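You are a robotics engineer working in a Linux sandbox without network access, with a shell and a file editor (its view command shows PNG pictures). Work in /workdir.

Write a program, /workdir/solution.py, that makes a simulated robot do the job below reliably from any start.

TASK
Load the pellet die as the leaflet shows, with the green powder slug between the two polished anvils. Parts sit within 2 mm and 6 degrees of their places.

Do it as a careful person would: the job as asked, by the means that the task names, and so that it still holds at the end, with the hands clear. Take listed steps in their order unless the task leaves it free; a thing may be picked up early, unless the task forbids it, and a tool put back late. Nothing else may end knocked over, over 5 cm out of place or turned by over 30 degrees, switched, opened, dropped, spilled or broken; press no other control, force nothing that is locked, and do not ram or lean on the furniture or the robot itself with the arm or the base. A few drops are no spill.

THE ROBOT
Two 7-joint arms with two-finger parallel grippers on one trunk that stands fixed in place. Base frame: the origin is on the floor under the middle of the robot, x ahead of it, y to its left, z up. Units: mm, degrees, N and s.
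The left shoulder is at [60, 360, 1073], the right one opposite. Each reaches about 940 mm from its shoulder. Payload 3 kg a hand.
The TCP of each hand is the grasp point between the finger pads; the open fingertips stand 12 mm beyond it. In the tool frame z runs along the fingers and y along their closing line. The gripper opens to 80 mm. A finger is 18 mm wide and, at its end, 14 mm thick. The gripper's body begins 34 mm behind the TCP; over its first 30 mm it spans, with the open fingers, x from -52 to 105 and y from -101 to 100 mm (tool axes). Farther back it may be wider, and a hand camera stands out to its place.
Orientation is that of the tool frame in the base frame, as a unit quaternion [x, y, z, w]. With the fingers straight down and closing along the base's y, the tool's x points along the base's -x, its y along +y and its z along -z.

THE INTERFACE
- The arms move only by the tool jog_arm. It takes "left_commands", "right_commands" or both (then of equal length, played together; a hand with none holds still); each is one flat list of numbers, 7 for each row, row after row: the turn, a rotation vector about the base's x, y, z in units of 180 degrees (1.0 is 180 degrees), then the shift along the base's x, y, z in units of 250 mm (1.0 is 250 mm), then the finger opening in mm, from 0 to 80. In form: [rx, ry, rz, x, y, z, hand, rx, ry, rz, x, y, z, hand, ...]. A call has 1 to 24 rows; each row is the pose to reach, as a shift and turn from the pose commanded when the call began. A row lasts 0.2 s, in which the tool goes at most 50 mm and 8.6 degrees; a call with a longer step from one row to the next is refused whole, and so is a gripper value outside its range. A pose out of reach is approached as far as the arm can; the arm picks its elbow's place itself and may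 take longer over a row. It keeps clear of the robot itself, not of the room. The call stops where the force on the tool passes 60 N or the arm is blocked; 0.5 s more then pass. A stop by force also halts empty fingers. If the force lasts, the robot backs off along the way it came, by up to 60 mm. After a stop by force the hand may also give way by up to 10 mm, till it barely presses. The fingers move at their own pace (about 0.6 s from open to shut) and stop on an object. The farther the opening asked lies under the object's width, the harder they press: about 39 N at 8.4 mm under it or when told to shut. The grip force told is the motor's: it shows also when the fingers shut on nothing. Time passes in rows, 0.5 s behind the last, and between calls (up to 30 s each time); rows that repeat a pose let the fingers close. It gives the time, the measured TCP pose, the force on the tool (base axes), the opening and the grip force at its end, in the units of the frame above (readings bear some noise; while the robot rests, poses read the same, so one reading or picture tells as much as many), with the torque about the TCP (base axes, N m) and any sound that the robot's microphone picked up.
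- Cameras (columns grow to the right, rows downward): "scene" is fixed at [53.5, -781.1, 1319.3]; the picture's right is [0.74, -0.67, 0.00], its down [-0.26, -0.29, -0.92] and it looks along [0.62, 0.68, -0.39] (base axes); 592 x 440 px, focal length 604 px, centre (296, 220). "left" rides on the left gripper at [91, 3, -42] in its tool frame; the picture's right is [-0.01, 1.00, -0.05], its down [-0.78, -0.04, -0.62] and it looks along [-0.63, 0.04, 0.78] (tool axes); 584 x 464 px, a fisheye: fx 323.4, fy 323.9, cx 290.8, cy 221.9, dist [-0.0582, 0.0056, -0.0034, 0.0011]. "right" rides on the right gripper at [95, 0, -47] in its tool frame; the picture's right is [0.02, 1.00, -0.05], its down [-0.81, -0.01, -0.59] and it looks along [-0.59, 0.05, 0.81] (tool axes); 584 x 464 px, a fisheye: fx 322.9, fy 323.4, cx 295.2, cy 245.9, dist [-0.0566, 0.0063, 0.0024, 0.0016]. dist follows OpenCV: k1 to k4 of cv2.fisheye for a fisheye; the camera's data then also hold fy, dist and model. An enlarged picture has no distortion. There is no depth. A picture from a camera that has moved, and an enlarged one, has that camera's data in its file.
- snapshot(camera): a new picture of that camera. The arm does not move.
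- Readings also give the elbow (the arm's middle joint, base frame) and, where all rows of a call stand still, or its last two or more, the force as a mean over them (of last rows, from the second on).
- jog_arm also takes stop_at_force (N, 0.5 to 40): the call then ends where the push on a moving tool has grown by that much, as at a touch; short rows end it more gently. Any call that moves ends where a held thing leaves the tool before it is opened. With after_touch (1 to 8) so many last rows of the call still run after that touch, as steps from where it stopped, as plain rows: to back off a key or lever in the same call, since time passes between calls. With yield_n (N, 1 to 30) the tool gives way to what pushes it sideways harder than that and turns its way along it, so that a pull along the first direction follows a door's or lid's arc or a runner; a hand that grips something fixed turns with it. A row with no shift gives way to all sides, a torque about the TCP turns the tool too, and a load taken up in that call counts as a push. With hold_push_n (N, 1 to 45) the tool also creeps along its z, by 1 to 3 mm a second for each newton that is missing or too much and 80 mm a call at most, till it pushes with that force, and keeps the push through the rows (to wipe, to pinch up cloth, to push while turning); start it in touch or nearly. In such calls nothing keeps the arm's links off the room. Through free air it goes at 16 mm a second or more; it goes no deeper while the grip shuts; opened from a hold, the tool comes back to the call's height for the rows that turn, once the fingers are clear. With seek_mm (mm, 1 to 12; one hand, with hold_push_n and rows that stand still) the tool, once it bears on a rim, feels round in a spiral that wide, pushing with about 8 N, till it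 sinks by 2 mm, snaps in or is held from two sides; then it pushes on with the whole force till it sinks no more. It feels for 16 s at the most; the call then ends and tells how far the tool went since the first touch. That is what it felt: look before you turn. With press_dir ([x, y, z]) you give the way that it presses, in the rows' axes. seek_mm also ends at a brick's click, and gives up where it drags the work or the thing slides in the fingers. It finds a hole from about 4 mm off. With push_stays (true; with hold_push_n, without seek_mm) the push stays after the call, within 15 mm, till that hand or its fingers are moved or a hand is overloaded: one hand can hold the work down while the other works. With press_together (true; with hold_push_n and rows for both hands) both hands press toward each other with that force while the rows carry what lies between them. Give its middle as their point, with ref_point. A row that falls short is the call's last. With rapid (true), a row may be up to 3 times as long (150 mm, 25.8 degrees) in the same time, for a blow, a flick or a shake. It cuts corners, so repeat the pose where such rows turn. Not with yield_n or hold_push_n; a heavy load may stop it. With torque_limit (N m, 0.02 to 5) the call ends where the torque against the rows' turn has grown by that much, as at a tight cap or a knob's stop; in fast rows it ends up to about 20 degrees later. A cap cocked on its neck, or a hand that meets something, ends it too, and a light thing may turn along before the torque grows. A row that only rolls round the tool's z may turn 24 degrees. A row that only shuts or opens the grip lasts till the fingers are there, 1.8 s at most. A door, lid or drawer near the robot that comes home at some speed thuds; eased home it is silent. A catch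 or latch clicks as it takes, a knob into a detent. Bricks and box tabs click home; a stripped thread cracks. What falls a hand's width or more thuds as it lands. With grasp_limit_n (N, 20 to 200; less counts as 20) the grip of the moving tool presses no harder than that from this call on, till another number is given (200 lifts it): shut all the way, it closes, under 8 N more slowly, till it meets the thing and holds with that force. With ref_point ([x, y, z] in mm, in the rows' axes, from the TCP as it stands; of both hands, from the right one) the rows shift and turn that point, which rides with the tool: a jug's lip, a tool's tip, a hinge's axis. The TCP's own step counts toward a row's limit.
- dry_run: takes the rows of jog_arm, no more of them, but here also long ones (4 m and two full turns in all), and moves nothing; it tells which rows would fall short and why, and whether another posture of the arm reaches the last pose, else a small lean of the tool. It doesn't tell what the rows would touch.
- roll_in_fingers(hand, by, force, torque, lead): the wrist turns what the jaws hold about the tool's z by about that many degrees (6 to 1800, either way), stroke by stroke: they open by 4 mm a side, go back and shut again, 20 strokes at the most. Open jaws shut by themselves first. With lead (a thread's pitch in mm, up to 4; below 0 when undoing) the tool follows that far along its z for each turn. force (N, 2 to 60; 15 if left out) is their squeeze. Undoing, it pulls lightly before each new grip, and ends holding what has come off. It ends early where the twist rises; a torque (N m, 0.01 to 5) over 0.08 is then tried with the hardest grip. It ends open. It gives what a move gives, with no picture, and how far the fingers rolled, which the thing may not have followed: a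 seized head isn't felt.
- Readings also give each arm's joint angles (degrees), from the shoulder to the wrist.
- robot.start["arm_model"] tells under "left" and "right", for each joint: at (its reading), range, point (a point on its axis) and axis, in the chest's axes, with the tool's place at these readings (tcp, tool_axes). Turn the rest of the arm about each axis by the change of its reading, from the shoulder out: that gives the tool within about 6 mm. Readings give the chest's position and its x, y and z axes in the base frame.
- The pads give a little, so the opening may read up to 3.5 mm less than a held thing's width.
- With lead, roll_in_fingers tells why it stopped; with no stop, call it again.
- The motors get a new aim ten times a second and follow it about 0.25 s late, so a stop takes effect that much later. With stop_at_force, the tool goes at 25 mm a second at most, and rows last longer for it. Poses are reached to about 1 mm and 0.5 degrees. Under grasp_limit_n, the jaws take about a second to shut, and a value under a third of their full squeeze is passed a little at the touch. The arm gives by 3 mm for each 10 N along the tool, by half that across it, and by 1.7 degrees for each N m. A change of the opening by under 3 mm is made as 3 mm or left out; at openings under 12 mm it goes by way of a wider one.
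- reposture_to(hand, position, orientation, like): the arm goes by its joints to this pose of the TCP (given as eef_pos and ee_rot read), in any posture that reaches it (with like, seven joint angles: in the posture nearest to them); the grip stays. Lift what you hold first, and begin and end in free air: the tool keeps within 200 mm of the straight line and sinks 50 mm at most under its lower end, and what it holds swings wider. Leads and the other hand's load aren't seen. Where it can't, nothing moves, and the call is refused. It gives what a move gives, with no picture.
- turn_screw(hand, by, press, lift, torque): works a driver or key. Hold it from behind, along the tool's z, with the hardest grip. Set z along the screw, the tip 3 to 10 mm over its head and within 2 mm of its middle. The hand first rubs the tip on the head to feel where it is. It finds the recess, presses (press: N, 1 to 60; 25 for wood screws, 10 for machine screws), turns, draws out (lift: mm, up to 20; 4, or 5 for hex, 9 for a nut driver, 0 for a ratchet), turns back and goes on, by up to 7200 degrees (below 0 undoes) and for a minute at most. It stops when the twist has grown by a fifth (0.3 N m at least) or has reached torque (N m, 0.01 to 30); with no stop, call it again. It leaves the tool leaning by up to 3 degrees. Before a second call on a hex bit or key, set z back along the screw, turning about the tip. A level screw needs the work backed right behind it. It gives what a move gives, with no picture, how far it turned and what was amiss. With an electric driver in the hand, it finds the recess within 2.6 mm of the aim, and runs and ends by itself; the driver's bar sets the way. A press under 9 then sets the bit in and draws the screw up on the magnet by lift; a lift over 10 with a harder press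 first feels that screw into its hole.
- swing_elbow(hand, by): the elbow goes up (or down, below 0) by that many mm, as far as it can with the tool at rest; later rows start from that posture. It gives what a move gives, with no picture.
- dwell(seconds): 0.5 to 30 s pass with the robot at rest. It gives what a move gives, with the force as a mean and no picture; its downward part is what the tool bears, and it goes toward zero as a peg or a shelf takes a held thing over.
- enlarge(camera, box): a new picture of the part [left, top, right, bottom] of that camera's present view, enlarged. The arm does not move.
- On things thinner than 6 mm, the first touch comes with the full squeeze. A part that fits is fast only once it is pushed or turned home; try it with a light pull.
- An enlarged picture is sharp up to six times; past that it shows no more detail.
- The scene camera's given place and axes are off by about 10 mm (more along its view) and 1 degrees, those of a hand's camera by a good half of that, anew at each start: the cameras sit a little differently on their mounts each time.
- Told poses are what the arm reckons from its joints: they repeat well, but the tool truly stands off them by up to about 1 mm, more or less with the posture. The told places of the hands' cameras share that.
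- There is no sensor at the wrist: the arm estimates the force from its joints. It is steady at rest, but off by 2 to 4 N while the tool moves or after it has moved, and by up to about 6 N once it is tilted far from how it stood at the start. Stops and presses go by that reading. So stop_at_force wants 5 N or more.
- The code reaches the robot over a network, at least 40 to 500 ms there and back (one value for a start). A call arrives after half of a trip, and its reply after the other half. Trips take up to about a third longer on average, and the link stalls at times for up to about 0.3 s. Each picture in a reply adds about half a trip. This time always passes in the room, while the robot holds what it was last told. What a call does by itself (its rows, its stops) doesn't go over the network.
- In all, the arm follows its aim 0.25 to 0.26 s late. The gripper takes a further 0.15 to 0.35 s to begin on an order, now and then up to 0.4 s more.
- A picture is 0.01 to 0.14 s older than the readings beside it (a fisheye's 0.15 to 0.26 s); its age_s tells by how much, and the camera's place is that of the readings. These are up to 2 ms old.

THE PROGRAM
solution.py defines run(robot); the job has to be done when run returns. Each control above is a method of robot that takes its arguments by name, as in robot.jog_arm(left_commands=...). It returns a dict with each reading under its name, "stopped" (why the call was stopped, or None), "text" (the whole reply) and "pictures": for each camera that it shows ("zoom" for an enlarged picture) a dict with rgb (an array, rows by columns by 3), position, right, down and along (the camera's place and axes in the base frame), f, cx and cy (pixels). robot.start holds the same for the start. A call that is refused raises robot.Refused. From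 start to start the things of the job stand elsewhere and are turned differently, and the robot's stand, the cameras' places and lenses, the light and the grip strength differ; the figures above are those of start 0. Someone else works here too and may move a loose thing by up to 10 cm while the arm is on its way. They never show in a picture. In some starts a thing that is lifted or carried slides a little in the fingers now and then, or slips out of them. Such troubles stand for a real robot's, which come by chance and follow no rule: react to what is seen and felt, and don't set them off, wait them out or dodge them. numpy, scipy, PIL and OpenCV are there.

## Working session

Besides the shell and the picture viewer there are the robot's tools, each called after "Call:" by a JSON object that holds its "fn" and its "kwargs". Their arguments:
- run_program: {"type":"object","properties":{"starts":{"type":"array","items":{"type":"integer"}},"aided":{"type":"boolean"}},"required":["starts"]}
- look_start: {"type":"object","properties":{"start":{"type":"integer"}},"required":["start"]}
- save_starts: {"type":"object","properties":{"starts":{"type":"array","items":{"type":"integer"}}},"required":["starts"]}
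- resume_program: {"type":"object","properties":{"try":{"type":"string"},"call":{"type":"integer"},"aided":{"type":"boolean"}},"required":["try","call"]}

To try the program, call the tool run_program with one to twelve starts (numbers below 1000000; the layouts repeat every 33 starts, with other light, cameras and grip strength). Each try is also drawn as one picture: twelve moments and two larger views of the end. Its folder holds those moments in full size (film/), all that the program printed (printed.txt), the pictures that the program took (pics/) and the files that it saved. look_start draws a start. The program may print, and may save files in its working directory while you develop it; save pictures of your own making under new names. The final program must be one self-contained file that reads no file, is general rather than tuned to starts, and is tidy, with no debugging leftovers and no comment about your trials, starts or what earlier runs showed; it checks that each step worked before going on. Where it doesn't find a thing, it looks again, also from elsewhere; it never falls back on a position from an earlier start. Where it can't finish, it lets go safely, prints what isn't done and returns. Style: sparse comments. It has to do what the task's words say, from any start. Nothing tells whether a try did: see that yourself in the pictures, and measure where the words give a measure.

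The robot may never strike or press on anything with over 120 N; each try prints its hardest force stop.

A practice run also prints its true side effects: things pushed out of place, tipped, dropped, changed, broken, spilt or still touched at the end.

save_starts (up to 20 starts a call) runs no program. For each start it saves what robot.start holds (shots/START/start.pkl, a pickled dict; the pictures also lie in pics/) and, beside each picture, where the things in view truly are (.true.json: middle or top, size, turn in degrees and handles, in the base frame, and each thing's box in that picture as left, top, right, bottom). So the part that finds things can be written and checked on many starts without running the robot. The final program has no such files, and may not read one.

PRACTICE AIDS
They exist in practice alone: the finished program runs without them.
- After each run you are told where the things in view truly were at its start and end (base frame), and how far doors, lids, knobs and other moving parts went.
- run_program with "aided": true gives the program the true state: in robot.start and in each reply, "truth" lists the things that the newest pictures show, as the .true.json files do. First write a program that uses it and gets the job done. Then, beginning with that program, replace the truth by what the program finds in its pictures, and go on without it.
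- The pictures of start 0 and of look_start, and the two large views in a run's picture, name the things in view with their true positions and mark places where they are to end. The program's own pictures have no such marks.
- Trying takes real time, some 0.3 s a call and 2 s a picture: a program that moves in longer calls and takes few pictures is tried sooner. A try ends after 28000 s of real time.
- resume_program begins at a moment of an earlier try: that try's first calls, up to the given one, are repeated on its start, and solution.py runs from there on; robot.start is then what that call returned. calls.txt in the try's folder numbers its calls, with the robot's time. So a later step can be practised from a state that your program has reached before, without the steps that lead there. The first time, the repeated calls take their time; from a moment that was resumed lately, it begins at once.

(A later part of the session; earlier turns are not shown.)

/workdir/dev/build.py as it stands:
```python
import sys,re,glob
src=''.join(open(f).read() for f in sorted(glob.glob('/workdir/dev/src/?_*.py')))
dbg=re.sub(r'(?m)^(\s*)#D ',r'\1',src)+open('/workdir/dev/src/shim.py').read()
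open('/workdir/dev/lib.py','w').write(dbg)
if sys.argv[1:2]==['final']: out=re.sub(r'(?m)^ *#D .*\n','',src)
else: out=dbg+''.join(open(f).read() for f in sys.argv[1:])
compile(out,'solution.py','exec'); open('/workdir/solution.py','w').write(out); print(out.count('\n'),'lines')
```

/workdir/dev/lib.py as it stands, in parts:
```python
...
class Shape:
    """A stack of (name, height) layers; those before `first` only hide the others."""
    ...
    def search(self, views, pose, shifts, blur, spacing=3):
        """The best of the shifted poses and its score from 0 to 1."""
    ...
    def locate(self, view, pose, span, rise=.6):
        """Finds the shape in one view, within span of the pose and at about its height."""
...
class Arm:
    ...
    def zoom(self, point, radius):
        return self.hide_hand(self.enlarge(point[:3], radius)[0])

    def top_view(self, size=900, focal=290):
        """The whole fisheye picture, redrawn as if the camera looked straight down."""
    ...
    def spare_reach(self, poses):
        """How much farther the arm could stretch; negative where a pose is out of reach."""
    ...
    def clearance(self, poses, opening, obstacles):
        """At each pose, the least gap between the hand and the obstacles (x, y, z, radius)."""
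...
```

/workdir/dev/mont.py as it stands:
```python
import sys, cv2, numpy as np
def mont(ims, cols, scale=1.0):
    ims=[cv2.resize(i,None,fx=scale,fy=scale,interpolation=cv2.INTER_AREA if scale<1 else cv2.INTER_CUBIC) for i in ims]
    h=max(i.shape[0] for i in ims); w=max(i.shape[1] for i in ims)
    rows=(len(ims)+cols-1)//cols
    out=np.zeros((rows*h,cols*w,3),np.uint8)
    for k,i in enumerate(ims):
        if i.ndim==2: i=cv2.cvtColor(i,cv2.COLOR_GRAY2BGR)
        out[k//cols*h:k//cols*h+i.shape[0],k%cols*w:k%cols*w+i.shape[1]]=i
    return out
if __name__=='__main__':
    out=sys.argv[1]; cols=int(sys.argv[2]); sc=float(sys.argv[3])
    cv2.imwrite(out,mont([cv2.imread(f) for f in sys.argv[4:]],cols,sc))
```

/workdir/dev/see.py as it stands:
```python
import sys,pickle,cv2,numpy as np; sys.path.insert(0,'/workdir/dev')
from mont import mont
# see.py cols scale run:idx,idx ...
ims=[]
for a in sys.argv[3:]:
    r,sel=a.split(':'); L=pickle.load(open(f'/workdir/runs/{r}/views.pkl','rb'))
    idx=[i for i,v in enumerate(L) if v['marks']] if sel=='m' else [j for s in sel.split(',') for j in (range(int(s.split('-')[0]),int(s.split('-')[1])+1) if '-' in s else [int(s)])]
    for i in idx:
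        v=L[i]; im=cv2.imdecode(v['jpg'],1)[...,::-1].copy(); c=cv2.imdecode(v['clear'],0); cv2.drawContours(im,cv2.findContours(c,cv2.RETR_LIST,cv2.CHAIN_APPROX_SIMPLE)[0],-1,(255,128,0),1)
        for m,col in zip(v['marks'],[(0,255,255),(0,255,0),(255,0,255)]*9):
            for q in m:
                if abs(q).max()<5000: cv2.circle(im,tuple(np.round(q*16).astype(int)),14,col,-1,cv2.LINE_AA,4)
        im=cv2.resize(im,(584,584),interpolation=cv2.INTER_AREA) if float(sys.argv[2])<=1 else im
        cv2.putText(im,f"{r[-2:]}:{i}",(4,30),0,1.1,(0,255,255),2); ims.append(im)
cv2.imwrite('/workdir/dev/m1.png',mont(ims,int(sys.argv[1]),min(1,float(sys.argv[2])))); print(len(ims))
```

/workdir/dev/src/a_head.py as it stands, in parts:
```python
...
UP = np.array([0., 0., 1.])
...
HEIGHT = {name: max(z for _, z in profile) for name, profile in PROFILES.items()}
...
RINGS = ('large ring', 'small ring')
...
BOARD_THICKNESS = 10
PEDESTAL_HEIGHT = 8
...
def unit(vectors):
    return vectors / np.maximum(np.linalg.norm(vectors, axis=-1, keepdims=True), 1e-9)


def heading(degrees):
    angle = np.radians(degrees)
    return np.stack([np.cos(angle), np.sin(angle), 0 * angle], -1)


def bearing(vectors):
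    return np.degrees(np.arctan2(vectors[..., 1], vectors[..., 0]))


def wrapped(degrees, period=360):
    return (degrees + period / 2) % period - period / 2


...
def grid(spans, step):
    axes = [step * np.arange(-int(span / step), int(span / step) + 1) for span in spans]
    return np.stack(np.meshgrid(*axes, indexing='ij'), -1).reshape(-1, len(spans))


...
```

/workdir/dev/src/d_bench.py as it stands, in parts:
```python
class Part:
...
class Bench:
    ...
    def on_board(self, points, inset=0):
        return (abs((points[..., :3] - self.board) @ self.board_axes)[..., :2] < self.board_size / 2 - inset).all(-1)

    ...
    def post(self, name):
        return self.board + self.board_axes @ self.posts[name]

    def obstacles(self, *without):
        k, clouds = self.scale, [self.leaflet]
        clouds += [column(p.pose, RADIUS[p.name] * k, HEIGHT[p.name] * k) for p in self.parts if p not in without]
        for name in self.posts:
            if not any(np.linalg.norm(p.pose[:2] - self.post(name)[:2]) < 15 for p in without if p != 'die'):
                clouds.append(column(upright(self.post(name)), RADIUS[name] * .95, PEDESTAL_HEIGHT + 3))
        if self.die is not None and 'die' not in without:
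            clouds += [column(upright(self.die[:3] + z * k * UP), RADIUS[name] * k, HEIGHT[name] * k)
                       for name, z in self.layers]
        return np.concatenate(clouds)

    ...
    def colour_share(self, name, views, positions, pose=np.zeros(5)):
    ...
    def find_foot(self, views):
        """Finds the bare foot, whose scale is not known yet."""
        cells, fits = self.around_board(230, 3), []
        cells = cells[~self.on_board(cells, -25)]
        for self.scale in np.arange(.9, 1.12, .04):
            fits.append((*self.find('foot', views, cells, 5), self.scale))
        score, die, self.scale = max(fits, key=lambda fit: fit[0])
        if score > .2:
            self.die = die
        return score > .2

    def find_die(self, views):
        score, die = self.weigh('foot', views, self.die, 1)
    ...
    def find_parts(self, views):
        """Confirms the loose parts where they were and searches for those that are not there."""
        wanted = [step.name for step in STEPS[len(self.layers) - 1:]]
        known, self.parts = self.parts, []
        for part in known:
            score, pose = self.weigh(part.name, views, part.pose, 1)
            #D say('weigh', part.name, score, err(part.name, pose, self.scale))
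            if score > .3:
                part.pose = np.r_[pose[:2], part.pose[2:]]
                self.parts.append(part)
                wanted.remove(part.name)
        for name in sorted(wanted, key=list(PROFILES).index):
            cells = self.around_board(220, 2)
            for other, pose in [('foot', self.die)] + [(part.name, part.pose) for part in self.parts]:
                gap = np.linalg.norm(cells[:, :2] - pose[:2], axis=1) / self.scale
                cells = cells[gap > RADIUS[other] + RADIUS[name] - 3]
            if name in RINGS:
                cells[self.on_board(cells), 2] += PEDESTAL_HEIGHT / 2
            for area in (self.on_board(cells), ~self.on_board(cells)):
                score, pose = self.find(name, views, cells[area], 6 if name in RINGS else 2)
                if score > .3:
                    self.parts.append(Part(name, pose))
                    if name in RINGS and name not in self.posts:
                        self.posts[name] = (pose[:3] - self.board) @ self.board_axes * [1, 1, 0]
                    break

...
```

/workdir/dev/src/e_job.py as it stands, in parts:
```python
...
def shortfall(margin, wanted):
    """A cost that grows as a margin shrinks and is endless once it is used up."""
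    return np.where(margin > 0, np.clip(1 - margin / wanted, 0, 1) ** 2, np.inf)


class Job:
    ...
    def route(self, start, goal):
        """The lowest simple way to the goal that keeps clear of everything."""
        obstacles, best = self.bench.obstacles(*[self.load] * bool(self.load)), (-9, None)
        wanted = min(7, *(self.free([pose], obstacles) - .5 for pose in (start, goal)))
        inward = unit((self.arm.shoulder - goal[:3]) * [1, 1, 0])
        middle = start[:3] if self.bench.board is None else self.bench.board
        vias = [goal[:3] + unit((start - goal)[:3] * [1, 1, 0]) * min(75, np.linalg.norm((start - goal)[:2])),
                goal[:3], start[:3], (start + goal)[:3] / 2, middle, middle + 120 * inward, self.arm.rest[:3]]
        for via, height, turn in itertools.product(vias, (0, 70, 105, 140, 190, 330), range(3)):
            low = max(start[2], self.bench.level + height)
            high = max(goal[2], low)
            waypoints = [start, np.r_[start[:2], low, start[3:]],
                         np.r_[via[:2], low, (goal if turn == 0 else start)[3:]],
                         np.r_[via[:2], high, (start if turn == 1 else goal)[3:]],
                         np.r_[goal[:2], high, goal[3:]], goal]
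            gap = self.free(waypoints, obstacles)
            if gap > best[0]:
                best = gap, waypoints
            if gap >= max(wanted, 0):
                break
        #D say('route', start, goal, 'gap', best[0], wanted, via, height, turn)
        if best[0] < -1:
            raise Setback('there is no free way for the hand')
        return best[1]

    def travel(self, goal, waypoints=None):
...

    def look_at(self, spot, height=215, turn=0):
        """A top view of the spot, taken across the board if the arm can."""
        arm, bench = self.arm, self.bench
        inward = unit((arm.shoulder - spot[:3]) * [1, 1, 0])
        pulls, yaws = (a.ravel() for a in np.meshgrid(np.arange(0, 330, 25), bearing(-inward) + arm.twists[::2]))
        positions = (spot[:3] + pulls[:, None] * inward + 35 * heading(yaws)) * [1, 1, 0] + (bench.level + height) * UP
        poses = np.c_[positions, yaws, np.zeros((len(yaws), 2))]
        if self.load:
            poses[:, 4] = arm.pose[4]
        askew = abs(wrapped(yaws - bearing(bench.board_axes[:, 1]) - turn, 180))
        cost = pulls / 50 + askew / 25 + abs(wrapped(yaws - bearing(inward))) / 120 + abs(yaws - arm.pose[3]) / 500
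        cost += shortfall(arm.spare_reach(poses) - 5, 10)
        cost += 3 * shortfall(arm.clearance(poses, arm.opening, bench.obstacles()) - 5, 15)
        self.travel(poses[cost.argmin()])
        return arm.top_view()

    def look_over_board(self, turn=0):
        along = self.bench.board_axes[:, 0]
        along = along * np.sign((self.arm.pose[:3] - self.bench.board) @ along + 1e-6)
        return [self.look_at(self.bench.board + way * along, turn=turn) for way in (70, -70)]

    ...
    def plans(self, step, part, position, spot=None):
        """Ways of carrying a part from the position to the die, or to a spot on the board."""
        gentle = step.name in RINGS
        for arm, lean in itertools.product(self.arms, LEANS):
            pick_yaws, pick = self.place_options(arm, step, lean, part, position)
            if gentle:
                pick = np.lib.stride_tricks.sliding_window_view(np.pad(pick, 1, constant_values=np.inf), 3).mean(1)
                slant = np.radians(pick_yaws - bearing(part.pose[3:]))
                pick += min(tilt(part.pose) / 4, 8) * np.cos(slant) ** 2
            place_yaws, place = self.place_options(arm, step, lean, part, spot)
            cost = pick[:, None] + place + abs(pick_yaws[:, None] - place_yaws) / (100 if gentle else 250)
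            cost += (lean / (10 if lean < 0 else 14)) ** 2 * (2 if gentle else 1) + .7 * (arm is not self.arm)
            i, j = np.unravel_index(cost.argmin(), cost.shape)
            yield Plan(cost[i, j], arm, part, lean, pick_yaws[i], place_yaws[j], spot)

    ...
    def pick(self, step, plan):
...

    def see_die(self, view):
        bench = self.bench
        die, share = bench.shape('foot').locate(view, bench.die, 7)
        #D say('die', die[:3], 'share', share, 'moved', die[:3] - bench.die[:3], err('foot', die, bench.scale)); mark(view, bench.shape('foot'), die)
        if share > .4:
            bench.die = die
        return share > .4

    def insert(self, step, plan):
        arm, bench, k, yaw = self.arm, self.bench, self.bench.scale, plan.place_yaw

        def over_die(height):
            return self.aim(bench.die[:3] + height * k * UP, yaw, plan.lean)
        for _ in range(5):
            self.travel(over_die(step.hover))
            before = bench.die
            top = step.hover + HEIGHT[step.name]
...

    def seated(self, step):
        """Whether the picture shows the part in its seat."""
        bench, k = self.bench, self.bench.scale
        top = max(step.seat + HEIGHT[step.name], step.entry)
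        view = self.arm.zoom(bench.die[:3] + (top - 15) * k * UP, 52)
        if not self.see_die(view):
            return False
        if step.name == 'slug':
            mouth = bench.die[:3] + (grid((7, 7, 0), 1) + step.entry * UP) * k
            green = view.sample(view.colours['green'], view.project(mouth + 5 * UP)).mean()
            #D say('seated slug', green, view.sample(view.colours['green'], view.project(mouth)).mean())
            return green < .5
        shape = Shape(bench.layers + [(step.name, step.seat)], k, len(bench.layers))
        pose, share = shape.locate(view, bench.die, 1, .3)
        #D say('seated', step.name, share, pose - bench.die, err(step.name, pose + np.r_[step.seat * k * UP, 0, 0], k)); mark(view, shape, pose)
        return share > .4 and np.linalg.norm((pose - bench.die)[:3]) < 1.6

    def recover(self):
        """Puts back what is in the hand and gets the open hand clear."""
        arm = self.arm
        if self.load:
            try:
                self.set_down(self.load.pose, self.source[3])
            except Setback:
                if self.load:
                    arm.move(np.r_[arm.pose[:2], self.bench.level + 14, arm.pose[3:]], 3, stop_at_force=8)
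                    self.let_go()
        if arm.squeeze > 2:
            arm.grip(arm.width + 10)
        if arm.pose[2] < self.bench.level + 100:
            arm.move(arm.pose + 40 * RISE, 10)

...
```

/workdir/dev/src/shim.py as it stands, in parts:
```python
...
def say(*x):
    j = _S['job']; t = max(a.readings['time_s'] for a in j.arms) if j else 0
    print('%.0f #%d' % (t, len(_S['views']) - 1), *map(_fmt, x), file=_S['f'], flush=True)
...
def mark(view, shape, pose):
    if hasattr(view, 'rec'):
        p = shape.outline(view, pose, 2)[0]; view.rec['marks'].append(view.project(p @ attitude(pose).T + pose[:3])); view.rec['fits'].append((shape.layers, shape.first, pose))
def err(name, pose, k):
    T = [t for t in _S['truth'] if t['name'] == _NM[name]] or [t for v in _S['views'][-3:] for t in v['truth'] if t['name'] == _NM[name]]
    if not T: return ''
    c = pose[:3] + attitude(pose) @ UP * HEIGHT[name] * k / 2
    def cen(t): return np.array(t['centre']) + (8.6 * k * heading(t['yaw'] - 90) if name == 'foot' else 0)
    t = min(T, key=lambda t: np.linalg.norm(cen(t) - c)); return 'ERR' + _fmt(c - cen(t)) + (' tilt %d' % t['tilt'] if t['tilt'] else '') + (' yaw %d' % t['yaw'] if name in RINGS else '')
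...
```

```bash
cd /workdir && python3 - <<'E'
p='dev/src/e_job.py'; s=open(p).read()
a=s.index("    def look_at("); b=s.index("    def look_over_board")
s=s[:a]+'''    def stand_over(self, spot, height, turn, plumb=False):
        """Brings the camera across the board from the spot, or plumb over it, as well as the arm can."""
        arm, bench = self.arm, self.bench
        inward = unit((arm.shoulder - spot[:3]) * [1, 1, 0])
        pulls, yaws = (a.ravel() for a in np.meshgrid(np.arange(0, 330, 20), bearing(-inward) + arm.twists[::2]))
        positions = spot[:3] + pulls[:, None] * inward + (-80 if plumb else 35) * heading(yaws)
        poses = np.c_[positions[:, :2], 0 * yaws + bench.level + height, yaws, np.zeros((len(yaws), 2))]
        if self.load:
            poses[:, 4] = arm.pose[4]
        askew = abs(wrapped(yaws - bearing(bench.board_axes[:, 1]) - turn, 180))
        cost = askew / 25 + abs(wrapped(yaws - bearing(inward))) / 120 + abs(yaws - arm.pose[3]) / 500
        cost += pulls / (8 if plumb else 50) + shortfall(arm.spare_reach(poses) - 5, 10)
        cost += 3 * shortfall(arm.clearance(poses, arm.opening, bench.obstacles()) - 5, 15)
        self.travel(poses[cost.argmin()])

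    def look_at(self, spot, height=215, turn=0):
        self.stand_over(spot, height, turn)
        return self.arm.top_view()

'''+s[b:]
a=s.index("    def see_die("); b=s.index("    def insert(")
s=s[:a]+'''    def see_die(self, view, *covers):
        bench = self.bench
        shape = Shape([*covers, *bench.layers], bench.scale, len(covers))
        die, share = shape.locate(view, bench.die, 7)
        #D say('die', die[:3], 'share', share, 'moved', die[:3] - bench.die[:3], err('foot', die, bench.scale)); mark(view, shape, die)
        if share > .4:
            bench.die = die
        return share > .4

'''+s[b:]
a=s.index("    def seated("); b=s.index("    def recover(")
s=s[:a]+'''    def seated(self, step):
        """Whether the part is seen in its seat, from where the hand is or else from above."""
        bench, k, layer = self.bench, self.bench.scale, (step.name, step.seat)
        shape = Shape([*bench.layers, layer], k, len(bench.layers))
        top = max(step.seat + HEIGHT[step.name], step.entry)
        for turn in (None, 0, 70)[step.name == 'slug':]:
            if turn is not None:
                self.stand_over(bench.die, top + 80, turn, plumb=True)
            view = self.arm.zoom(bench.die[:3] + (step.seat + 5) * k * UP, 52)
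            if not self.see_die(view, layer):
                continue
            pose, share = shape.locate(view, bench.die, 1, .3)
            colour = bench.colour_share(step.name, [view], bench.die[None, :3] + step.seat * k * UP)[0]
            #D say('seated', step.name, 'share', share, 'colour', colour, pose - bench.die, err(step.name, pose + np.r_[step.seat * k * UP, 0, 0], k)); mark(view, shape, pose)
            if share > .4 and np.linalg.norm((pose - bench.die)[:3]) < 1.6:
                return True
        return False

'''+s[b:]
open(p,'w').write(s)
p='dev/src/d_bench.py'; s=open(p).read()
s=s.replace("""        if score > .2:
            self.die = die
        return score > .2

    def find_parts""","""        if score > .2:
            self.die = np.r_[die[:2], self.die[2:]]
        return score > .2

    def find_parts""")
s=s.replace("""                if score > .3:
                    self.parts.append(Part(name, pose))
                    if name in RINGS and name not in self.posts:
                        self.posts[name] = (pose[:3] - self.board) @ self.board_axes * [1, 1, 0]
                    break
""","""                if score > .3:
                    if name in RINGS and name not in self.posts:
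                        self.posts[name] = (pose[:3] - self.board) @ self.board_axes * [1, 1, 0]
                    pose[2] = self.surface(pose)
                    self.parts.append(Part(name, pose))
                    break
""")
s=s.replace("""    def obstacles(self""","""    def surface(self, point):
        on_post = any(np.linalg.norm(point[:2] - self.post(name)[:2]) < 8 for name in self.posts)
        return self.level + BOARD_THICKNESS * self.on_board(point) + PEDESTAL_HEIGHT * on_post

    def obstacles(self""")
open(p,'w').write(s)
E
python3 dev/build.py
cat > dev/sum.py <<'E'
import sys,glob,re,numpy as np
for d in sorted(glob.glob('/workdir/runs/*_start*')):
    n=int(d.split('/')[-1][:3])
    if not int(sys.argv[1])<=n<=int(sys.argv[2] if len(sys.argv)>2 else 999): continue
    try: L=open(d+'/out.txt').read().splitlines()
    except OSError: L=[]
    pr=open(d+'/printed.txt').read().strip().splitlines()
    print('==',d.split('/')[-1],L[-1] if L else '', '|', pr[-1][:70] if pr else '')
    o=''
    for l in L:
        w=l.split()
        if len(w)<3: continue
        if w[2]=='PLAN':
            m=re.search(r'PLAN (.*?) ([\d.inf]+) (l|r).* lean (\S+) .* (\S+)$',l); o+=' %s/%s%s/%.0f%s'%(m[1][:2],m[3],m[4],float(m[2]),'' if m[5]=='None' else '>')
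        elif w[2]=='touch': o+='.' if float(w[-1])<15 else ':'
        elif w[2]=='in': o+='^'
        elif w[2]=='PRY': o+='P'
        elif w[2].isupper() and w[2] not in('STOP',): o+=' [%s %s %s]'%(w[1],w[2][:5],' '.join(w[3:])[:45])
        elif w[2]=='STOP' and 'held thing' not in l: o+=' [%s STOP %s]'%(w[1],l.split('): ')[-1][:30])
        elif w[2]=='route':
            g=float(l.split('gap ')[1].split()[0])
            if g<2: o+=' [%s gap %.1f]'%(w[1],g)
        elif w[2] in('inspect','load','die','seated','foot'):
            m=re.search(r'ERR\[(.*?)\]',l); sh=re.search(r'share (\S+)',l); e=np.array(m[1].split(),float) if m else np.zeros(3)
            if (abs(e).max()>1.9 or (sh and float(sh[1])<.55)) and not (w[2]=='load' and 'ring' in l and (float(sh[1])<.35 or 'False' in l) and e[2]>4): o+=' {%s %s %s %s}'%(w[1],w[2],sh[1][:4] if sh else '',m[1] if m else '')
        elif w[0]=='Traceback': o+=' CRASH '+L[-2]
    print('  ',o[:900])
E
python3 dev/sum.py 23
```

```text
1282 lines
== 023_start9 327 #61 cpu 40.72 | Not done: barrel, slug, anvil, plunger, small ring
    la/l0/1..:.^..:....^ an/l0/0 ba/l0/0 {#29 die 0.35 0.5 0.0 -0.7} [#29 SETBA the barrel is not in its seat] [#34 SETBA the barrel or the die was not found] [#39 SETBA the barrel or the die was not found] [#44 SETBA the barrel or the die was not found] [#49 SETBA the barrel or the die was not found] ba/r32/7 [#51 gap -9.0] [#51 SETBA there is no free way for the hand] ba/l0/inf [#56 SETBA the barrel is out of reach] [#61 SETBA the barrel or the die was not found]
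```

Call:
{"fn": "run_program", "kwargs": {"starts": [9,1], "aided": true}}

```text
start 9: the program ran to its end; ended at 352 s after 255 calls; force stops 0; side effects: none; picture: runs/024_start9/film.png
truly, at the start (base frame, mm): die foot middle [621.0, -174.0, 868.0], turned 130.0 degrees; large seal ring middle [652.0, 180.0, 873.0], turned 174.0 degrees; polished anvil middle [618.0, 32.0, 870.0], turned -126.0 degrees; die barrel middle [717.0, 155.0, 887.0], turned -137.0 degrees; green powder slug middle [705.0, 49.0, 868.0], turned 14.0 degrees; polished anvil middle [637.0, -25.0, 870.0], turned 162.0 degrees; long plunger middle [717.0, -24.0, 888.0], turned 69.0 degrees; small seal ring middle [642.0, 103.0, 873.0], turned -4.0 degrees; die parts board middle [682.0, 70.0, 863.0], turned -97.0 degrees; die leaflet middle [669.0, -470.0, 984.0], turned -95.0 degrees; chalk suspension tube middle [850.0, -326.0, 904.0], turned -96.0 degrees; chalk suspension tube middle [841.0, -401.0, 904.0], turned -96.0 degrees
truly, at the end (base frame, mm): die foot middle [621.0, -174.0, 868.0], turned 130.0 degrees; large seal ring middle [628.0, -168.0, 875.0], turned 164.0 degrees; die barrel middle [628.0, -168.0, 902.0], turned -139.0 degrees; long plunger middle [628.0, -168.0, 949.0], turned 73.0 degrees; small seal ring middle [629.0, -168.0, 930.0], turned -4.0 degrees; die leaflet middle [669.0, -470.0, 984.0], turned -95.0 degrees
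truly, parts that move: balance tare button slides from 0 (shut) to 3 (open) mm: -0 at the start, -0 to -0 on the way, -0 at the end; balance power switch turns from -7 (shut) to 7 (open) degrees: -7 at the start, -7 to -7 on the way, -7 at the end; hot plate stirrer heat dial turns from 0 (shut) to 240 (open) degrees: 82.9 at the start, 82.9 to 82.9 on the way, 82.9 at the end; hot plate stirrer power switch turns from -7 (shut) to 7 (open) degrees: -7 at the start, -7 to -7 on the way, -7 at the end; hot plate stirrer speed dial turns from 0 (shut) to 240 (open) degrees: 178.1 at the start, 178.1 to 178.1 on the way, 178.1 at the end; main bench first top drawer slides from 0 (shut) to 370 (open) mm: 0 at the start, 0 to 0 on the way, 0 at the end; balance pan slides from -1 (shut) to 6 (open) mm: 0 at the start, 0 to 0 on the way, 0 at the end
Trying again: the anvil is not where it was seen.
The die is loaded.

start 1: the program ran to its end; ended at 92 s after 79 calls; force stops 0; side effects: none; picture: runs/024_start1/film.png
truly, at the start (base frame, mm): die foot middle [682.0, -169.0, 872.0], turned -14.0 degrees; large seal ring middle [687.0, 146.0, 877.0], turned -169.0 degrees; polished anvil middle [772.0, 0.0, 875.0], turned 179.0 degrees; die barrel middle [761.0, 170.0, 892.0], turned -177.0 degrees; green powder slug middle [681.0, -18.0, 873.0], turned 153.0 degrees; polished anvil middle [712.0, -74.0, 875.0], turned 157.0 degrees; long plunger middle [763.0, -76.0, 893.0], turned -144.0 degrees; small seal ring middle [692.0, 72.0, 877.0], turned 3.0 degrees; die leaflet middle [688.0, -485.0, 988.0], turned -94.0 degrees; die parts board middle [734.0, 47.0, 867.0], turned -87.0 degrees; balance power switch middle [888.0, 158.0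, 906.0], turned to -7.0 degrees (shut -7.0, open 7.0); balance tare button middle [891.0, 16.0, 907.0], slid to -0.0 (shut 0.0, open 3.0); chalk suspension tube middle [900.0, -433.0, 907.0], turned -107.0 degrees; settled oxide tube middle [878.0, -504.0, 907.0], turned -107.0 degrees; hot plate stirrer speed dial middle [904.0, -236.0, 913.0], turned to 22.0 degrees (shut 0.0, open 240.0); chalk suspension tube middle [922.0, -362.0, 907.0], turned -107.0 degrees
truly, at the end (base frame, mm): die foot middle [682.0, -169.0, 872.0], turned -14.0 degrees; large seal ring middle [687.0, 146.0, 877.0], turned -169.0 degrees; polished anvil middle [772.0, 0.0, 875.0], turned 179.0 degrees; die barrel middle [761.0, 170.0, 892.0], turned -177.0 degrees; green powder slug middle [681.0, -18.0, 873.0], turned 153.0 degrees; polished anvil middle [712.0, -74.0, 875.0], turned 157.0 degrees; long plunger middle [763.0, -76.0, 893.0], turned -144.0 degrees; small seal ring middle [692.0, 72.0, 877.0], turned 3.0 degrees; die leaflet middle [688.0, -485.0, 988.0], turned -94.0 degrees
truly, parts that move: balance power switch turns from -7 (shut) to 7 (open) degrees: -7 at the start, -7 to -7 on the way, -7 at the end; balance tare button slides from 0 (shut) to 3 (open) mm: -0 at the start, -0 to -0 on the way, -0 at the end; hot plate stirrer speed dial turns from 0 (shut) to 240 (open) degrees: 22 at the start, 22 to 22 on the way, 22 at the end; hot plate stirrer heat dial turns from 0 (shut) to 240 (open) degrees: 82.8 at the start, 82.8 to 82.8 on the way, 82.8 at the end; hot plate stirrer power switch turns from -7 (shut) to 7 (open) degrees: -7 at the start, -7 to -7 on the way, -7 at the end; balance pan slides from -1 (shut) to 6 (open) mm: 0 at the start, 0 to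 0 on the way, 0 at the end; main bench first top drawer slides from 0 (shut) to 370 (open) mm: 28.3 at the start, 28.3 to 28.3 on the way, 28.3 at the end
Trying again: there is no free way for the hand.
Trying again: there is no free way for the hand.
Trying again: there is no free way for the hand.
Trying again: there is no free way for the hand.
Trying again: there is no free way for the hand.
Trying again: there is no free way for the hand.
Trying again: there is no free way for the hand.
Trying again: there is no free way for the hand.
Not done: large ring, anvil, barrel, slug, anvil, plunger, small ring
```

```bash
cd /workdir && python3 dev/sum.py 24
```

```text
== 024_start1 92 #17 cpu 9.14 | Not done: large ring, anvil, barrel, slug, anvil, plunger, small ring
    [#1 gap -9.0] [#1 SETBA there is no free way for the hand] [#3 gap -9.0] [#3 SETBA there is no free way for the hand] [#5 gap -9.0] [#5 SETBA there is no free way for the hand] la/r-8/3 [#17 gap -9.0] [#17 SETBA there is no free way for the hand] [#17 gap -9.0] [#17 SETBA there is no free way for the hand] [#17 gap -9.0] [#17 SETBA there is no free way for the hand] [#17 gap -9.0] [#17 SETBA there is no free way for the hand] [#17 gap -9.0] [#17 SETBA there is no free way for the hand]
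== 024_start9 352 #54 cpu 15.13 | The die is loaded.
    la/l0/1..::....^ an/l0/0 {#18 inspect 0 -50.6 -10.1 -1.7} [#18 SETBA the anvil is not where it was seen] an/l0/0 ba/l0/0 sl/l0/0 an/l-15/2 pl/l0/0 sm/l0/0...::.^
```

```bash
cd /workdir && grep -E "route|PLAN|mount" runs/024_start1/out.txt | cut -c1-170 | sed -n '1,8p;18,26p'; grep -E "inspect|load|die \[|seated|lowered|PLAN|SETB" runs/024_start9/out.txt | sed -n 8,70p | cut -c1-150
```

```text
0 #-1 route [572.9 -346.0 1176.0 180.1 0.1 -0.0] [360.1 -400.0 1203.1 180.0 0.0 0.0] gap 99.00 7 [432.8 -381.6 1203.1] 0 0
9 #-1 mount left [-4.9 0.0 -3.9 -0.2 0.8 -0.2] 0.906
9 #-1 route [586.4 155.6 1132.6 180.0 0.0 0.0] [560.0 150.0 1200.0 180.0 0.0 0.0] gap 99.00 7 [586.4 155.6 1200.0] 0 0
12 #0 route [560.0 150.0 1200.0 180.0 0.0 0.0] [700.7 42.6 1170.0 181.9 0.0 0.0] gap 99.00 7 [641.1 88.1 1170.0] 0 0
17 #1 route [700.7 42.6 1170.0 181.9 0.0 0.0] [704.2 -22.6 1065.0 177.5 0.0 0.0] gap -9 7 [360.1 400.0 1203.1] 330 2
17 #1 route [700.7 42.6 1170.0 181.9 0.0 0.0] [560.0 150.0 1200.0 180.0 0.0 0.0] gap 99.00 7 [619.6 104.5 1200.0] 0 0
24 #2 route [560.0 150.0 1200.0 180.0 0.0 0.0] [700.9 42.1 1170.0 181.8 0.0 0.0] gap 99.00 7 [641.4 87.7 1170.0] 0 0
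29 #3 route [699.9 42.1 1170.0 181.8 0.0 0.0] [704.1 -22.3 1065.0 177.5 0.0 0.0] gap -9 7 [360.1 400.0 1203.1] 330 2
67 #13 route [670.7 -48.2 996.0 157.7 0.0 0.0] [698.2 64.6 1081.0 149.9 0.0 0.0] gap 92.64 7 [680.5 -8.2 1081.0] 0 0
71 #15 route [698.2 64.6 1081.0 149.9 0.0 0.0] [693.2 131.8 1069.6 154.9 0.0 0.0] gap 99.00 7 [698.2 64.6 1069.6] 0 0
76 #16 route [693.2 131.8 1069.6 154.9 0.0 0.0] [699.0 -11.6 1069.6 161.3 0.0 0.0] gap 99.00 7 [696.0 63.3 1069.6] 0 0
78 #17 PLAN large ring 3.10 right [686.5 145.3 872.6 0.0 0.0] lean -8 yaws 224.1 113.5 None
78 #17 route [699.0 -11.6 1069.6 161.3 0.0 0.0] [360.1 400.0 1203.1 180.0 0.0 0.0] gap 99.00 7 [407.8 342.1 1203.1] 0 0
90 #17 mount right [4.8 -2.9 -5.6 0.3 0.1 0.0] 0.867
90 #17 route [360.1 -400.0 1203.1 180.0 0.0 0.0] [686.3 145.1 913.0 224.1 -8.0 0.0] gap -9 7 [360.1 -400.0 1203.1] 330 2
90 #17 route [360.1 -400.0 1203.1 180.0 0.0 0.0] [702.4 -23.8 1069.6 179.6 0.0 0.0] gap -9 7 [360.1 -400.0 1203.1] 330 2
90 #17 route [360.1 -400.0 1203.1 180.0 0.0 0.0] [713.8 -49.9 1069.6 227.6 0.0 0.0] gap -9 7 [360.1 -400.0 1203.1] 330 2
93 #15 seated large ring share 0.864 colour 0.625 [0.1 0.1 -0.2 -0.0 0.0] ERR[0.1 -0.1 -1.0] yaw 164
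100 #17 PLAN anvil 0.022 left [636.6 -25.6 861.1 0.0 0.0] lean 0 yaws -34.01 -35.16 None
109 #18 inspect anvil [639.4 -22.1 860.0 0.0 0.0] share 0 colour 1.000 moved [2.8 3.6 -1.1] ERR[-50.6 -10.1 -1.7]
109 #18 SETBACK the anvil is not where it was seen
122 #20 PLAN anvil 0.032 left [616.3 30.9 861.1 0.0 0.0] lean 0 yaws 129.2 132.8 None
126 #21 inspect anvil [617.8 32.0 862.2 -0.0 0.0] share 0.906 colour 1.000 moved [1.5 1.1 1.1] ERR[-0.2 0.0 0.4]
133 #22 load anvil share 0.863 True moved [0.3 0.1 -0.2 -0.0 -0.1] 19.20 24.50 ERR[-0.3 0.5 0.2]
138 #23 load anvil share 0.882 True moved [-0.2 -0.4 -0.3 -0.4 -0.1] 19.20 24.00 ERR[-0.6 0.1 -0.1]
138 #23 die [628.0 -168.3 851.0] share 0.858 moved [-0.0 -0.1 0.1] ERR[0.2 -0.0 -1.0]
141 #23 lowered None [0.5 0.2 -0.1 -0.2 0.1 0.0] [-2.50 0.500 2.10] 19.20 23.90
144 #24 die [628.4 -168.4 851.3] share 0.895 moved [0.4 -0.2 0.3] ERR[0.6 -0.2 -0.7]
144 #24 seated anvil share 0.877 colour 1.000 [0.4 0.2 0.0 -0.0 -0.0] ERR[-0.3 -0.3 -0.6]
151 #26 PLAN barrel 0.321 left [716.0 154.7 861.1 0.0 0.0] lean 0 yaws 134.4 132.9 None
156 #27 inspect barrel [717.1 154.8 861.1 0.0 0.0] share 0.915 colour 0.875 moved [1.1 0.1 -0.0] ERR[0.1 -0.2 -1.1]
163 #28 load barrel share 0.675 True moved [0.5 -0.4 0.1 -0.3 -0.2] 51.60 23.40 ERR[-0.2 -0.7 -1.1]
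168 #29 load barrel share 0.912 True moved [-0.5 0.5 0.5 0.0 0.0] 51.60 24.20 ERR[0.5 -0.7 -0.5]
168 #29 die [628.5 -168.0 851.2] share 0.895 moved [0.1 -0.6 -0.0] ERR[0.6 0.3 -0.8]
173 #29 lowered None [0.0 -0.3 0.5 0.1 -0.1 -0.0] [-0.100 1.500 -4.40] 51.60 23.90
178 #30 die [628.2 -168.3 851.2] share 0.859 moved [-0.3 -0.3 0.0] ERR[0.4 -0.0 -0.7]
178 #30 seated barrel share 0.945 colour 1.000 [0.2 -0.1 0.5 -0.0 0.0] ERR[0.4 -0.3 -0.5]
186 #32 PLAN slug 0.139 left [704.1 48.4 861.1 0.0 0.0] lean 0 yaws 69.95 68.90 None
192 #33 inspect slug [704.9 49.5 862.4 0.0 -0.0] share 0.845 colour 1.000 moved [0.8 1.1 1.2] ERR[-0.1 0.5 0.6]
198 #34 load slug share 0.840 True moved [-0.1 -0.3 -0.5 -0.1 0.0] 19.00 18.70 ERR[0.5 0.4 -0.5]
202 #35 load slug share 0.760 True moved [-0.2 -0.6 -0.2 -0.2 0.0] 19.00 18.90 ERR[0.3 0.1 -0.3]
202 #35 die [628.2 -168.7 851.5] share 0.870 moved [0.0 -1.4 0.2] ERR[0.4 -0.4 -0.5]
205 #35 lowered None [0.5 -0.2 -0.3 0.2 0.3 -0.0] [-1.800 -0.600 1.300] 19.00 18.80
213 #36 die [628.4 -168.3 851.6] share 0.918 moved [0.2 0.4 0.1] ERR[0.6 -0.0 -0.4]
213 #36 seated slug share 0.688 colour 1.000 [-0.4 -0.1 0.2 -0.0 0.0] ERR[0.0 -0.5 -0.2]
226 #38 PLAN anvil 2.39 left [689.5 -11.5 861.1 0.0 0.0] lean -15 yaws 153.2 156.9 None
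230 #39 inspect anvil [690.0 -11.4 861.9 -0.0 0.0] share 0.963 colour 1.000 moved [0.5 0.1 0.8] ERR[-0.0 0.6 0.2]
236 #40 load anvil share 0.899 True moved [0.0 -0.1 -0.4 0.1 -0.0] 19.40 23.70 ERR[0.2 -0.2 -0.3]
241 #41 load anvil share 0.900 True moved [0.3 0.1 0.1 -0.1 -0.4] 19.40 24.10 ERR[0.5 0.3 -0.4]
241 #41 die [628.8 -168.2 851.8] share 0.905 moved [0.4 -0.9 0.2] ERR[1.0 0.0 -0.2]
245 #41 lowered None [0.2 -0.1 -0.1 -0.2 0.2 0.0] [-1.000 1.600 0.800] 19.20 24.20
248 #42 die [628.5 -168.3 851.9] share 0.913 moved [-0.3 -0.0 0.1] ERR[0.7 0.0 -0.1]
248 #42 seated anvil share 0.870 colour 1.000 [-0.5 0.4 0.2 0.0 0.0] ERR[0.0 0.2 -0.6]
255 #44 PLAN plunger 0.468 left [717.2 -24.7 861.1 0.0 0.0] lean 0 yaws -30.58 -27.08 None
266 #45 inspect plunger [717.2 -23.7 861.6 -0.0 0.0] share 0.943 colour 1.000 moved [0.0 1.0 0.5] ERR[0.2 0.3 -0.5]
273 #46 load plunger share 0.966 True moved [-0.1 -0.1 -0.1 0.0 0.1] 20.40 24.40 ERR[-0.3 0.3 -0.6]
276 #47 load plunger share 0.960 True moved [0.0 -0.1 -0.0 -0.5 0.1] 20.40 24.00 ERR[0.3 0.1 -0.2]
276 #47 die [628.6 -168.5 851.9] share 0.925 moved [0.1 -1.3 0.0] ERR[0.8 -0.3 -0.0]
281 #47 lowered None [0.1 -0.3 0.9 -0.1 0.1 -0.1] [-1.700 0.800 -0.100] 20.40 24.70
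284 #48 die [628.3 -168.2 851.8] share 0.897 moved [-0.4 0.3 -0.2] ERR[0.5 0.1 -0.2]
284 #48 seated plunger share 0.951 colour 1.000 [0.3 -0.2 0.3 -0.0 0.0] ERR[-0.4 -0.4 -0.0]
298 #50 PLAN small ring 0.460 left [641.7 102.4 869.1 0.0 0.0] lean 0 yaws 135.9 132.9 None
302 #51 inspect small ring [642.5 102.6 869.6 0.1 0.0] share 0.854 colour 1.000 moved [0.8 0.2 0.5] ERR[0.5 -0.4 -0.8] yaw -4
332 #52 load small ring share 0.881 True moved [0.1 -0.3 0.5 0.1 0.0] 34.20 1.200 ERR[0.5 0.0 -0.7] yaw -4
337 #53 load small ring share 0.862 True moved [0.2 0.0 -0.3 -0.2 0.1] 34.20 1.100 ERR[0.4 -0.6 0.1] yaw -4
337 #53 die [628.9 -168.5 851.7] share 0.874 moved [1.6 -2.3 -0.0] ERR[1.1 -0.2 -0.2]
343 #53 lowered None [-0.3 -0.1 -0.6 0.1 0.0 0.3] [-0.900 0.000 1.600] 34.20 0.400
346 #54 die [628.5 -168.2 851.7] share 0.909 moved [-0.4 0.3 -0.1] ERR[0.7 0.1 -0.3]
346 #54 seated small ring share 0.942 colour 0.625 [0.3 -0.3 -0.2 -0.0 0.0] ERR[-0.2 -0.5 -1.2] yaw -4
```

```bash
cd /workdir && python3 dev/see.py 6 0.5 024_start9:18,30,33-36,39-42,45-48,51-54
```

```text
18
```

View /workdir/dev/m1.png

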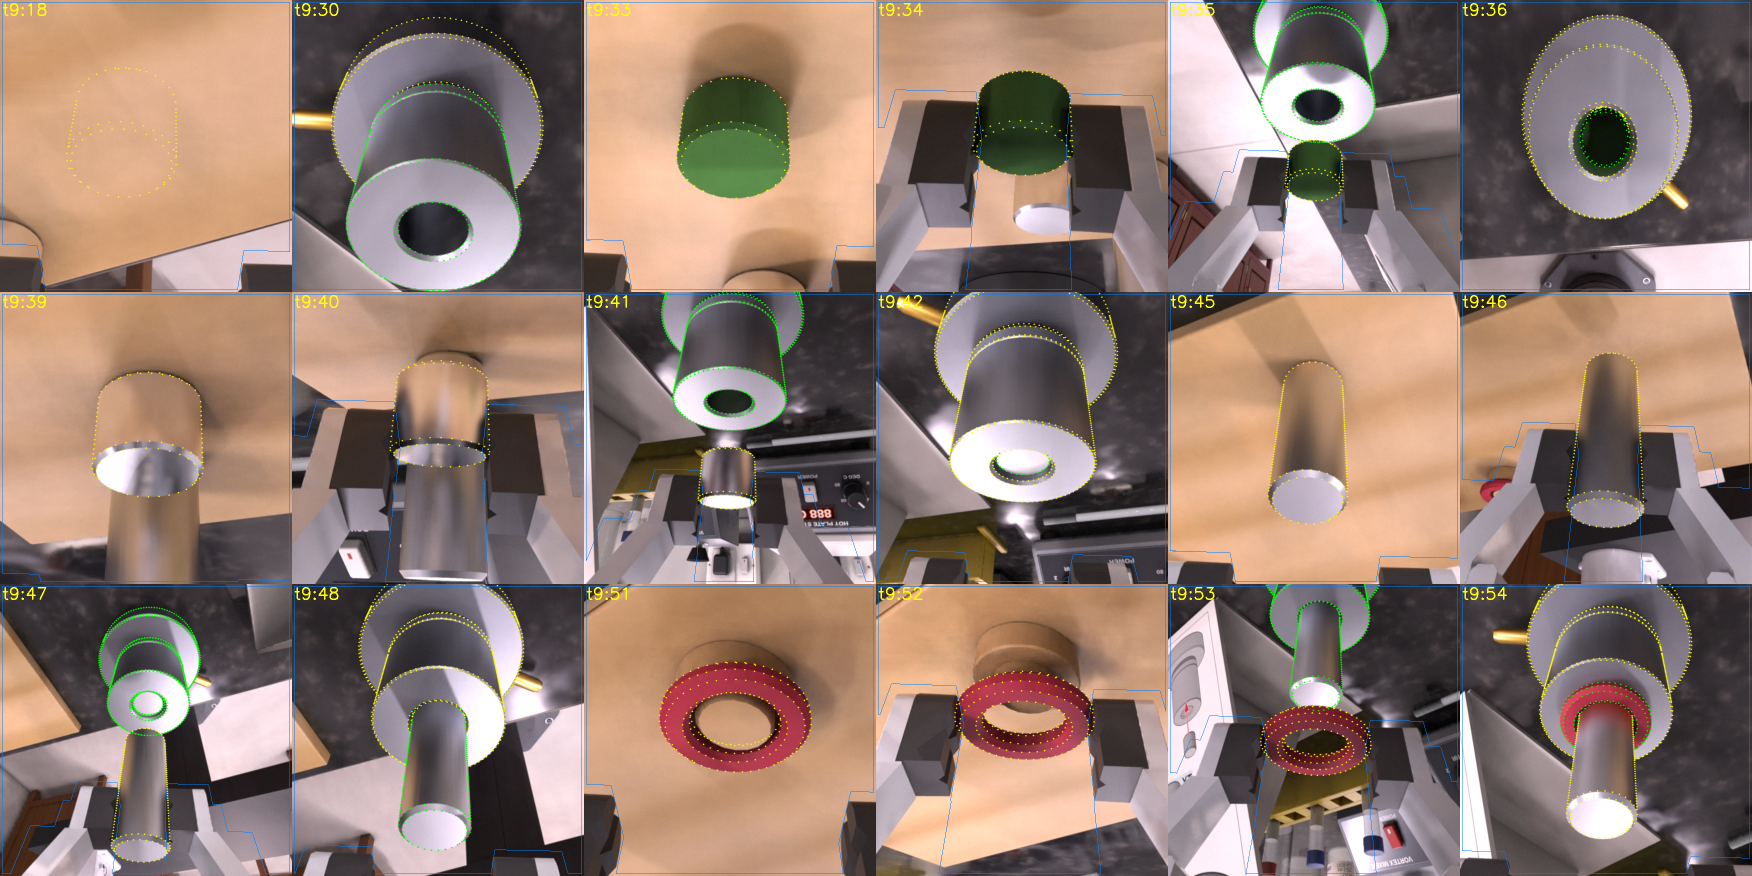

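```bash
cd /workdir && cat dev/truth.py | head -20; python3 - <<'E'
import json,glob,numpy as np
for s in range(33):
    T={}
    for f in glob.glob(f'/workdir/shots/{s}/**/*.true.json',recursive=True):
        d=json.load(open(f)); d=d if isinstance(d,list) else d.get('things',d)
        for t in d: T[(t['name'],tuple(t.get('centre',t.get('top',[0]))))]=t
    T=list(T.values()); b=[t for t in T if t['name']=='die parts board']; f=[t for t in T if t['name']=='die foot']
    if not b or not f: print(s,'-'); continue
    b=b[0]; f=f[0]; a=np.radians(b['yaw']); u=np.array([np.cos(a),np.sin(a)]); v=np.array([-u[1],u[0]])
    o=[]
    for t in T:
        if 'centre' not in t or any(w in t['name'] for w in('die','anvil','seal','slug','plunger')): continue
        d=np.array(t['centre'][:2])-b['centre'][:2]
        if -260<d@u<400 and t['centre'][2]>b['centre'][2]-15 and abs(d@v)<260: o.append((abs(d@v),'%s(%d,%d,z%d)'%(t['name'][:4]+t['name'].split()[-1][:4],d@u,d@v,t['centre'][2]-b['centre'][2]+11)))
    d=np.array(f['centre'][:2])-b['centre'][:2]
    print(s,'hw',b['size'][1]/2,'foot(%d,%d)'%(d@u,d@v),*[x[1] for x in sorted(o)[:3]])
E
```

```text
import json,glob,pickle
def truth(s):
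    T={}
    for f in glob.glob(f'/workdir/shots/{s}/pics/*.true.json'):
        for t in json.load(open(f))['things']:
            T[(t['name'],tuple(t['centre']))]=t
    return list(T.values())
0 hw 81.0 foot(219,-18) chaltube(368,187,z53) balaswit(-111,203,z46) hot dial(262,205,z53)
1 hw 78.0 foot(212,-63) hot dial(291,154,z57) balabutt(39,155,z51) balaswit(-102,159,z50)
2 hw 78.5 foot(268,13) chaltube(371,187,z53)
3 hw 75.5 foot(213,-8)
4 hw 77.5 foot(207,-69) chaltube(382,122,z54) hot dial(283,146,z56)
5 -
6 hw 74.5 foot(213,27) chaltube(357,213,z52)
7 hw 75.0 foot(225,-2) balaswit(-165,144,z50) glasrod(142,164,z3) balabutt(-28,183,z51)
8 hw 80.0 foot(243,-6) chaltube(375,194,z51)
9 hw 80.5 foot(249,-30) chaltube(372,215,z52)
10 hw 70.5 foot(210,-59)
11 hw 75.0 foot(248,-55) chaltube(380,213,z47)
12 hw 69.5 foot(232,-1) chaltube(375,161,z51) balabutt(28,199,z52) balaswit(-113,201,z51)
13 hw 70.5 foot(205,23)
14 hw 76.5 foot(243,22)
15 hw 77.5 foot(247,-21) chaltube(396,80,z51) balaswit(-43,223,z51)
16 hw 77.0 foot(233,3) glasrod(204,120,z4) chaltube(391,122,z53) hot dial(291,162,z53)
17 hw 70.5 foot(260,-5) balaswit(-103,205,z51) balabutt(40,219,z52)
18 hw 74.0 foot(250,-9) glasrod(166,153,z4) balabutt(-25,232,z46) balaswit(-150,249,z45)
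19 hw 76.0 foot(217,25) chaltube(351,218,z51) hot dial(237,218,z54)
20 hw 76.0 foot(253,22) chaltube(383,155,z49) balabutt(36,213,z49) balaswit(-102,221,z49)
21 hw 69.5 foot(231,-3) glasrod(178,141,z4) balabutt(3,183,z52) balaswit(-140,196,z51)
22 -
23 hw 75.5 foot(240,-64)
24 hw 73.0 foot(249,-40) balaswit(-111,171,z51) balabutt(33,177,z52)
25 hw 73.5 foot(218,-78) balabutt(74,202,z51) balaswit(-61,235,z50)
26 hw 80.5 foot(237,-52)
27 hw 79.5 foot(240,-44)
28 -
29 hw 75.5 foot(207,12) balaswit(-138,206,z46) chaltube(349,249,z48)
30 hw 78.5 foot(247,-94) balaswit(-111,183,z50) balabutt(25,184,z50)
31 hw 78.0 foot(228,-68)
32 hw 75.0 foot(240,26)
```

```bash
cd /workdir && python3 - <<'E'
p='dev/src/e_job.py'; s=open(p).read()
s=s.replace("""        for via, height, turn in itertools.product(vias, (0, 70, 105, 140, 190, 330), range(3)):
            low = max(start[2], self.bench.level + height)
            high = max(goal[2], low)
            waypoints = [start, np.r_[start[:2], low, start[3:]],
                         np.r_[via[:2], low, (goal if turn == 0 else start)[3:]],
                         np.r_[via[:2], high, (start if turn == 1 else goal)[3:]],
                         np.r_[goal[:2], high, goal[3:]], goal]
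""","""        heights = self.bench.level + np.array([0, 70, 105, 140, 190, 330])
        for via, floor, ceiling, turn in itertools.product(vias, heights, heights[[5, 4, 2]], range(3)):
            first = max(start[2], floor)
            second = max(goal[2], min(first, ceiling))
            waypoints = [start, np.r_[start[:2], first, start[3:]],
                         np.r_[via[:2], first, (goal if turn == 0 else start)[3:]],
                         np.r_[via[:2], second, (start if turn == 1 else goal)[3:]],
                         np.r_[goal[:2], second, goal[3:]], goal]
""")
s=s.replace("wanted, via, height, turn)","wanted, via, first, second, turn)")
s=s.replace("""            cost = pick[:, None] + place + abs(pick_yaws[:, None] - place_yaws) / (100 if gentle else 250)
""","""            pick += abs(pick_yaws - arm.pose[3]) / 600
            cost = pick[:, None] + place + abs(pick_yaws[:, None] - place_yaws) / (100 if gentle else 250)
""")
open(p,'w').write(s)
p='dev/src/d_bench.py'; s=open(p).read()
s=s.replace("""    def obstacles(self, *without):
        k, clouds = self.scale, [self.leaflet]
""","""    def fence(self):
        \"\"\"Stands for the equipment behind the board, on each long side that the robot is not on.\"\"\"
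        points = np.zeros((0, 3))
        for side in (-1, 1):
            outward = side * self.board_axes[:, 1]
            if self.board @ outward > -300:
                distance = max([135] + [(part.pose[:3] - self.board) @ outward + 80 for part in self.parts])
                wall = grid((360, 0, 20), 20) @ self.board_axes.T
                points = np.r_[points, wall + self.board + distance * outward + 55 * UP]
        return np.c_[points, np.full(len(points), 7.)]

    def obstacles(self, *without):
        if self.board is None:
            return self.leaflet
        k, clouds = self.scale, [self.leaflet, self.fence()]
""")
open(p,'w').write(s)
E
python3 dev/build.py
```

```text
1297 lines
```

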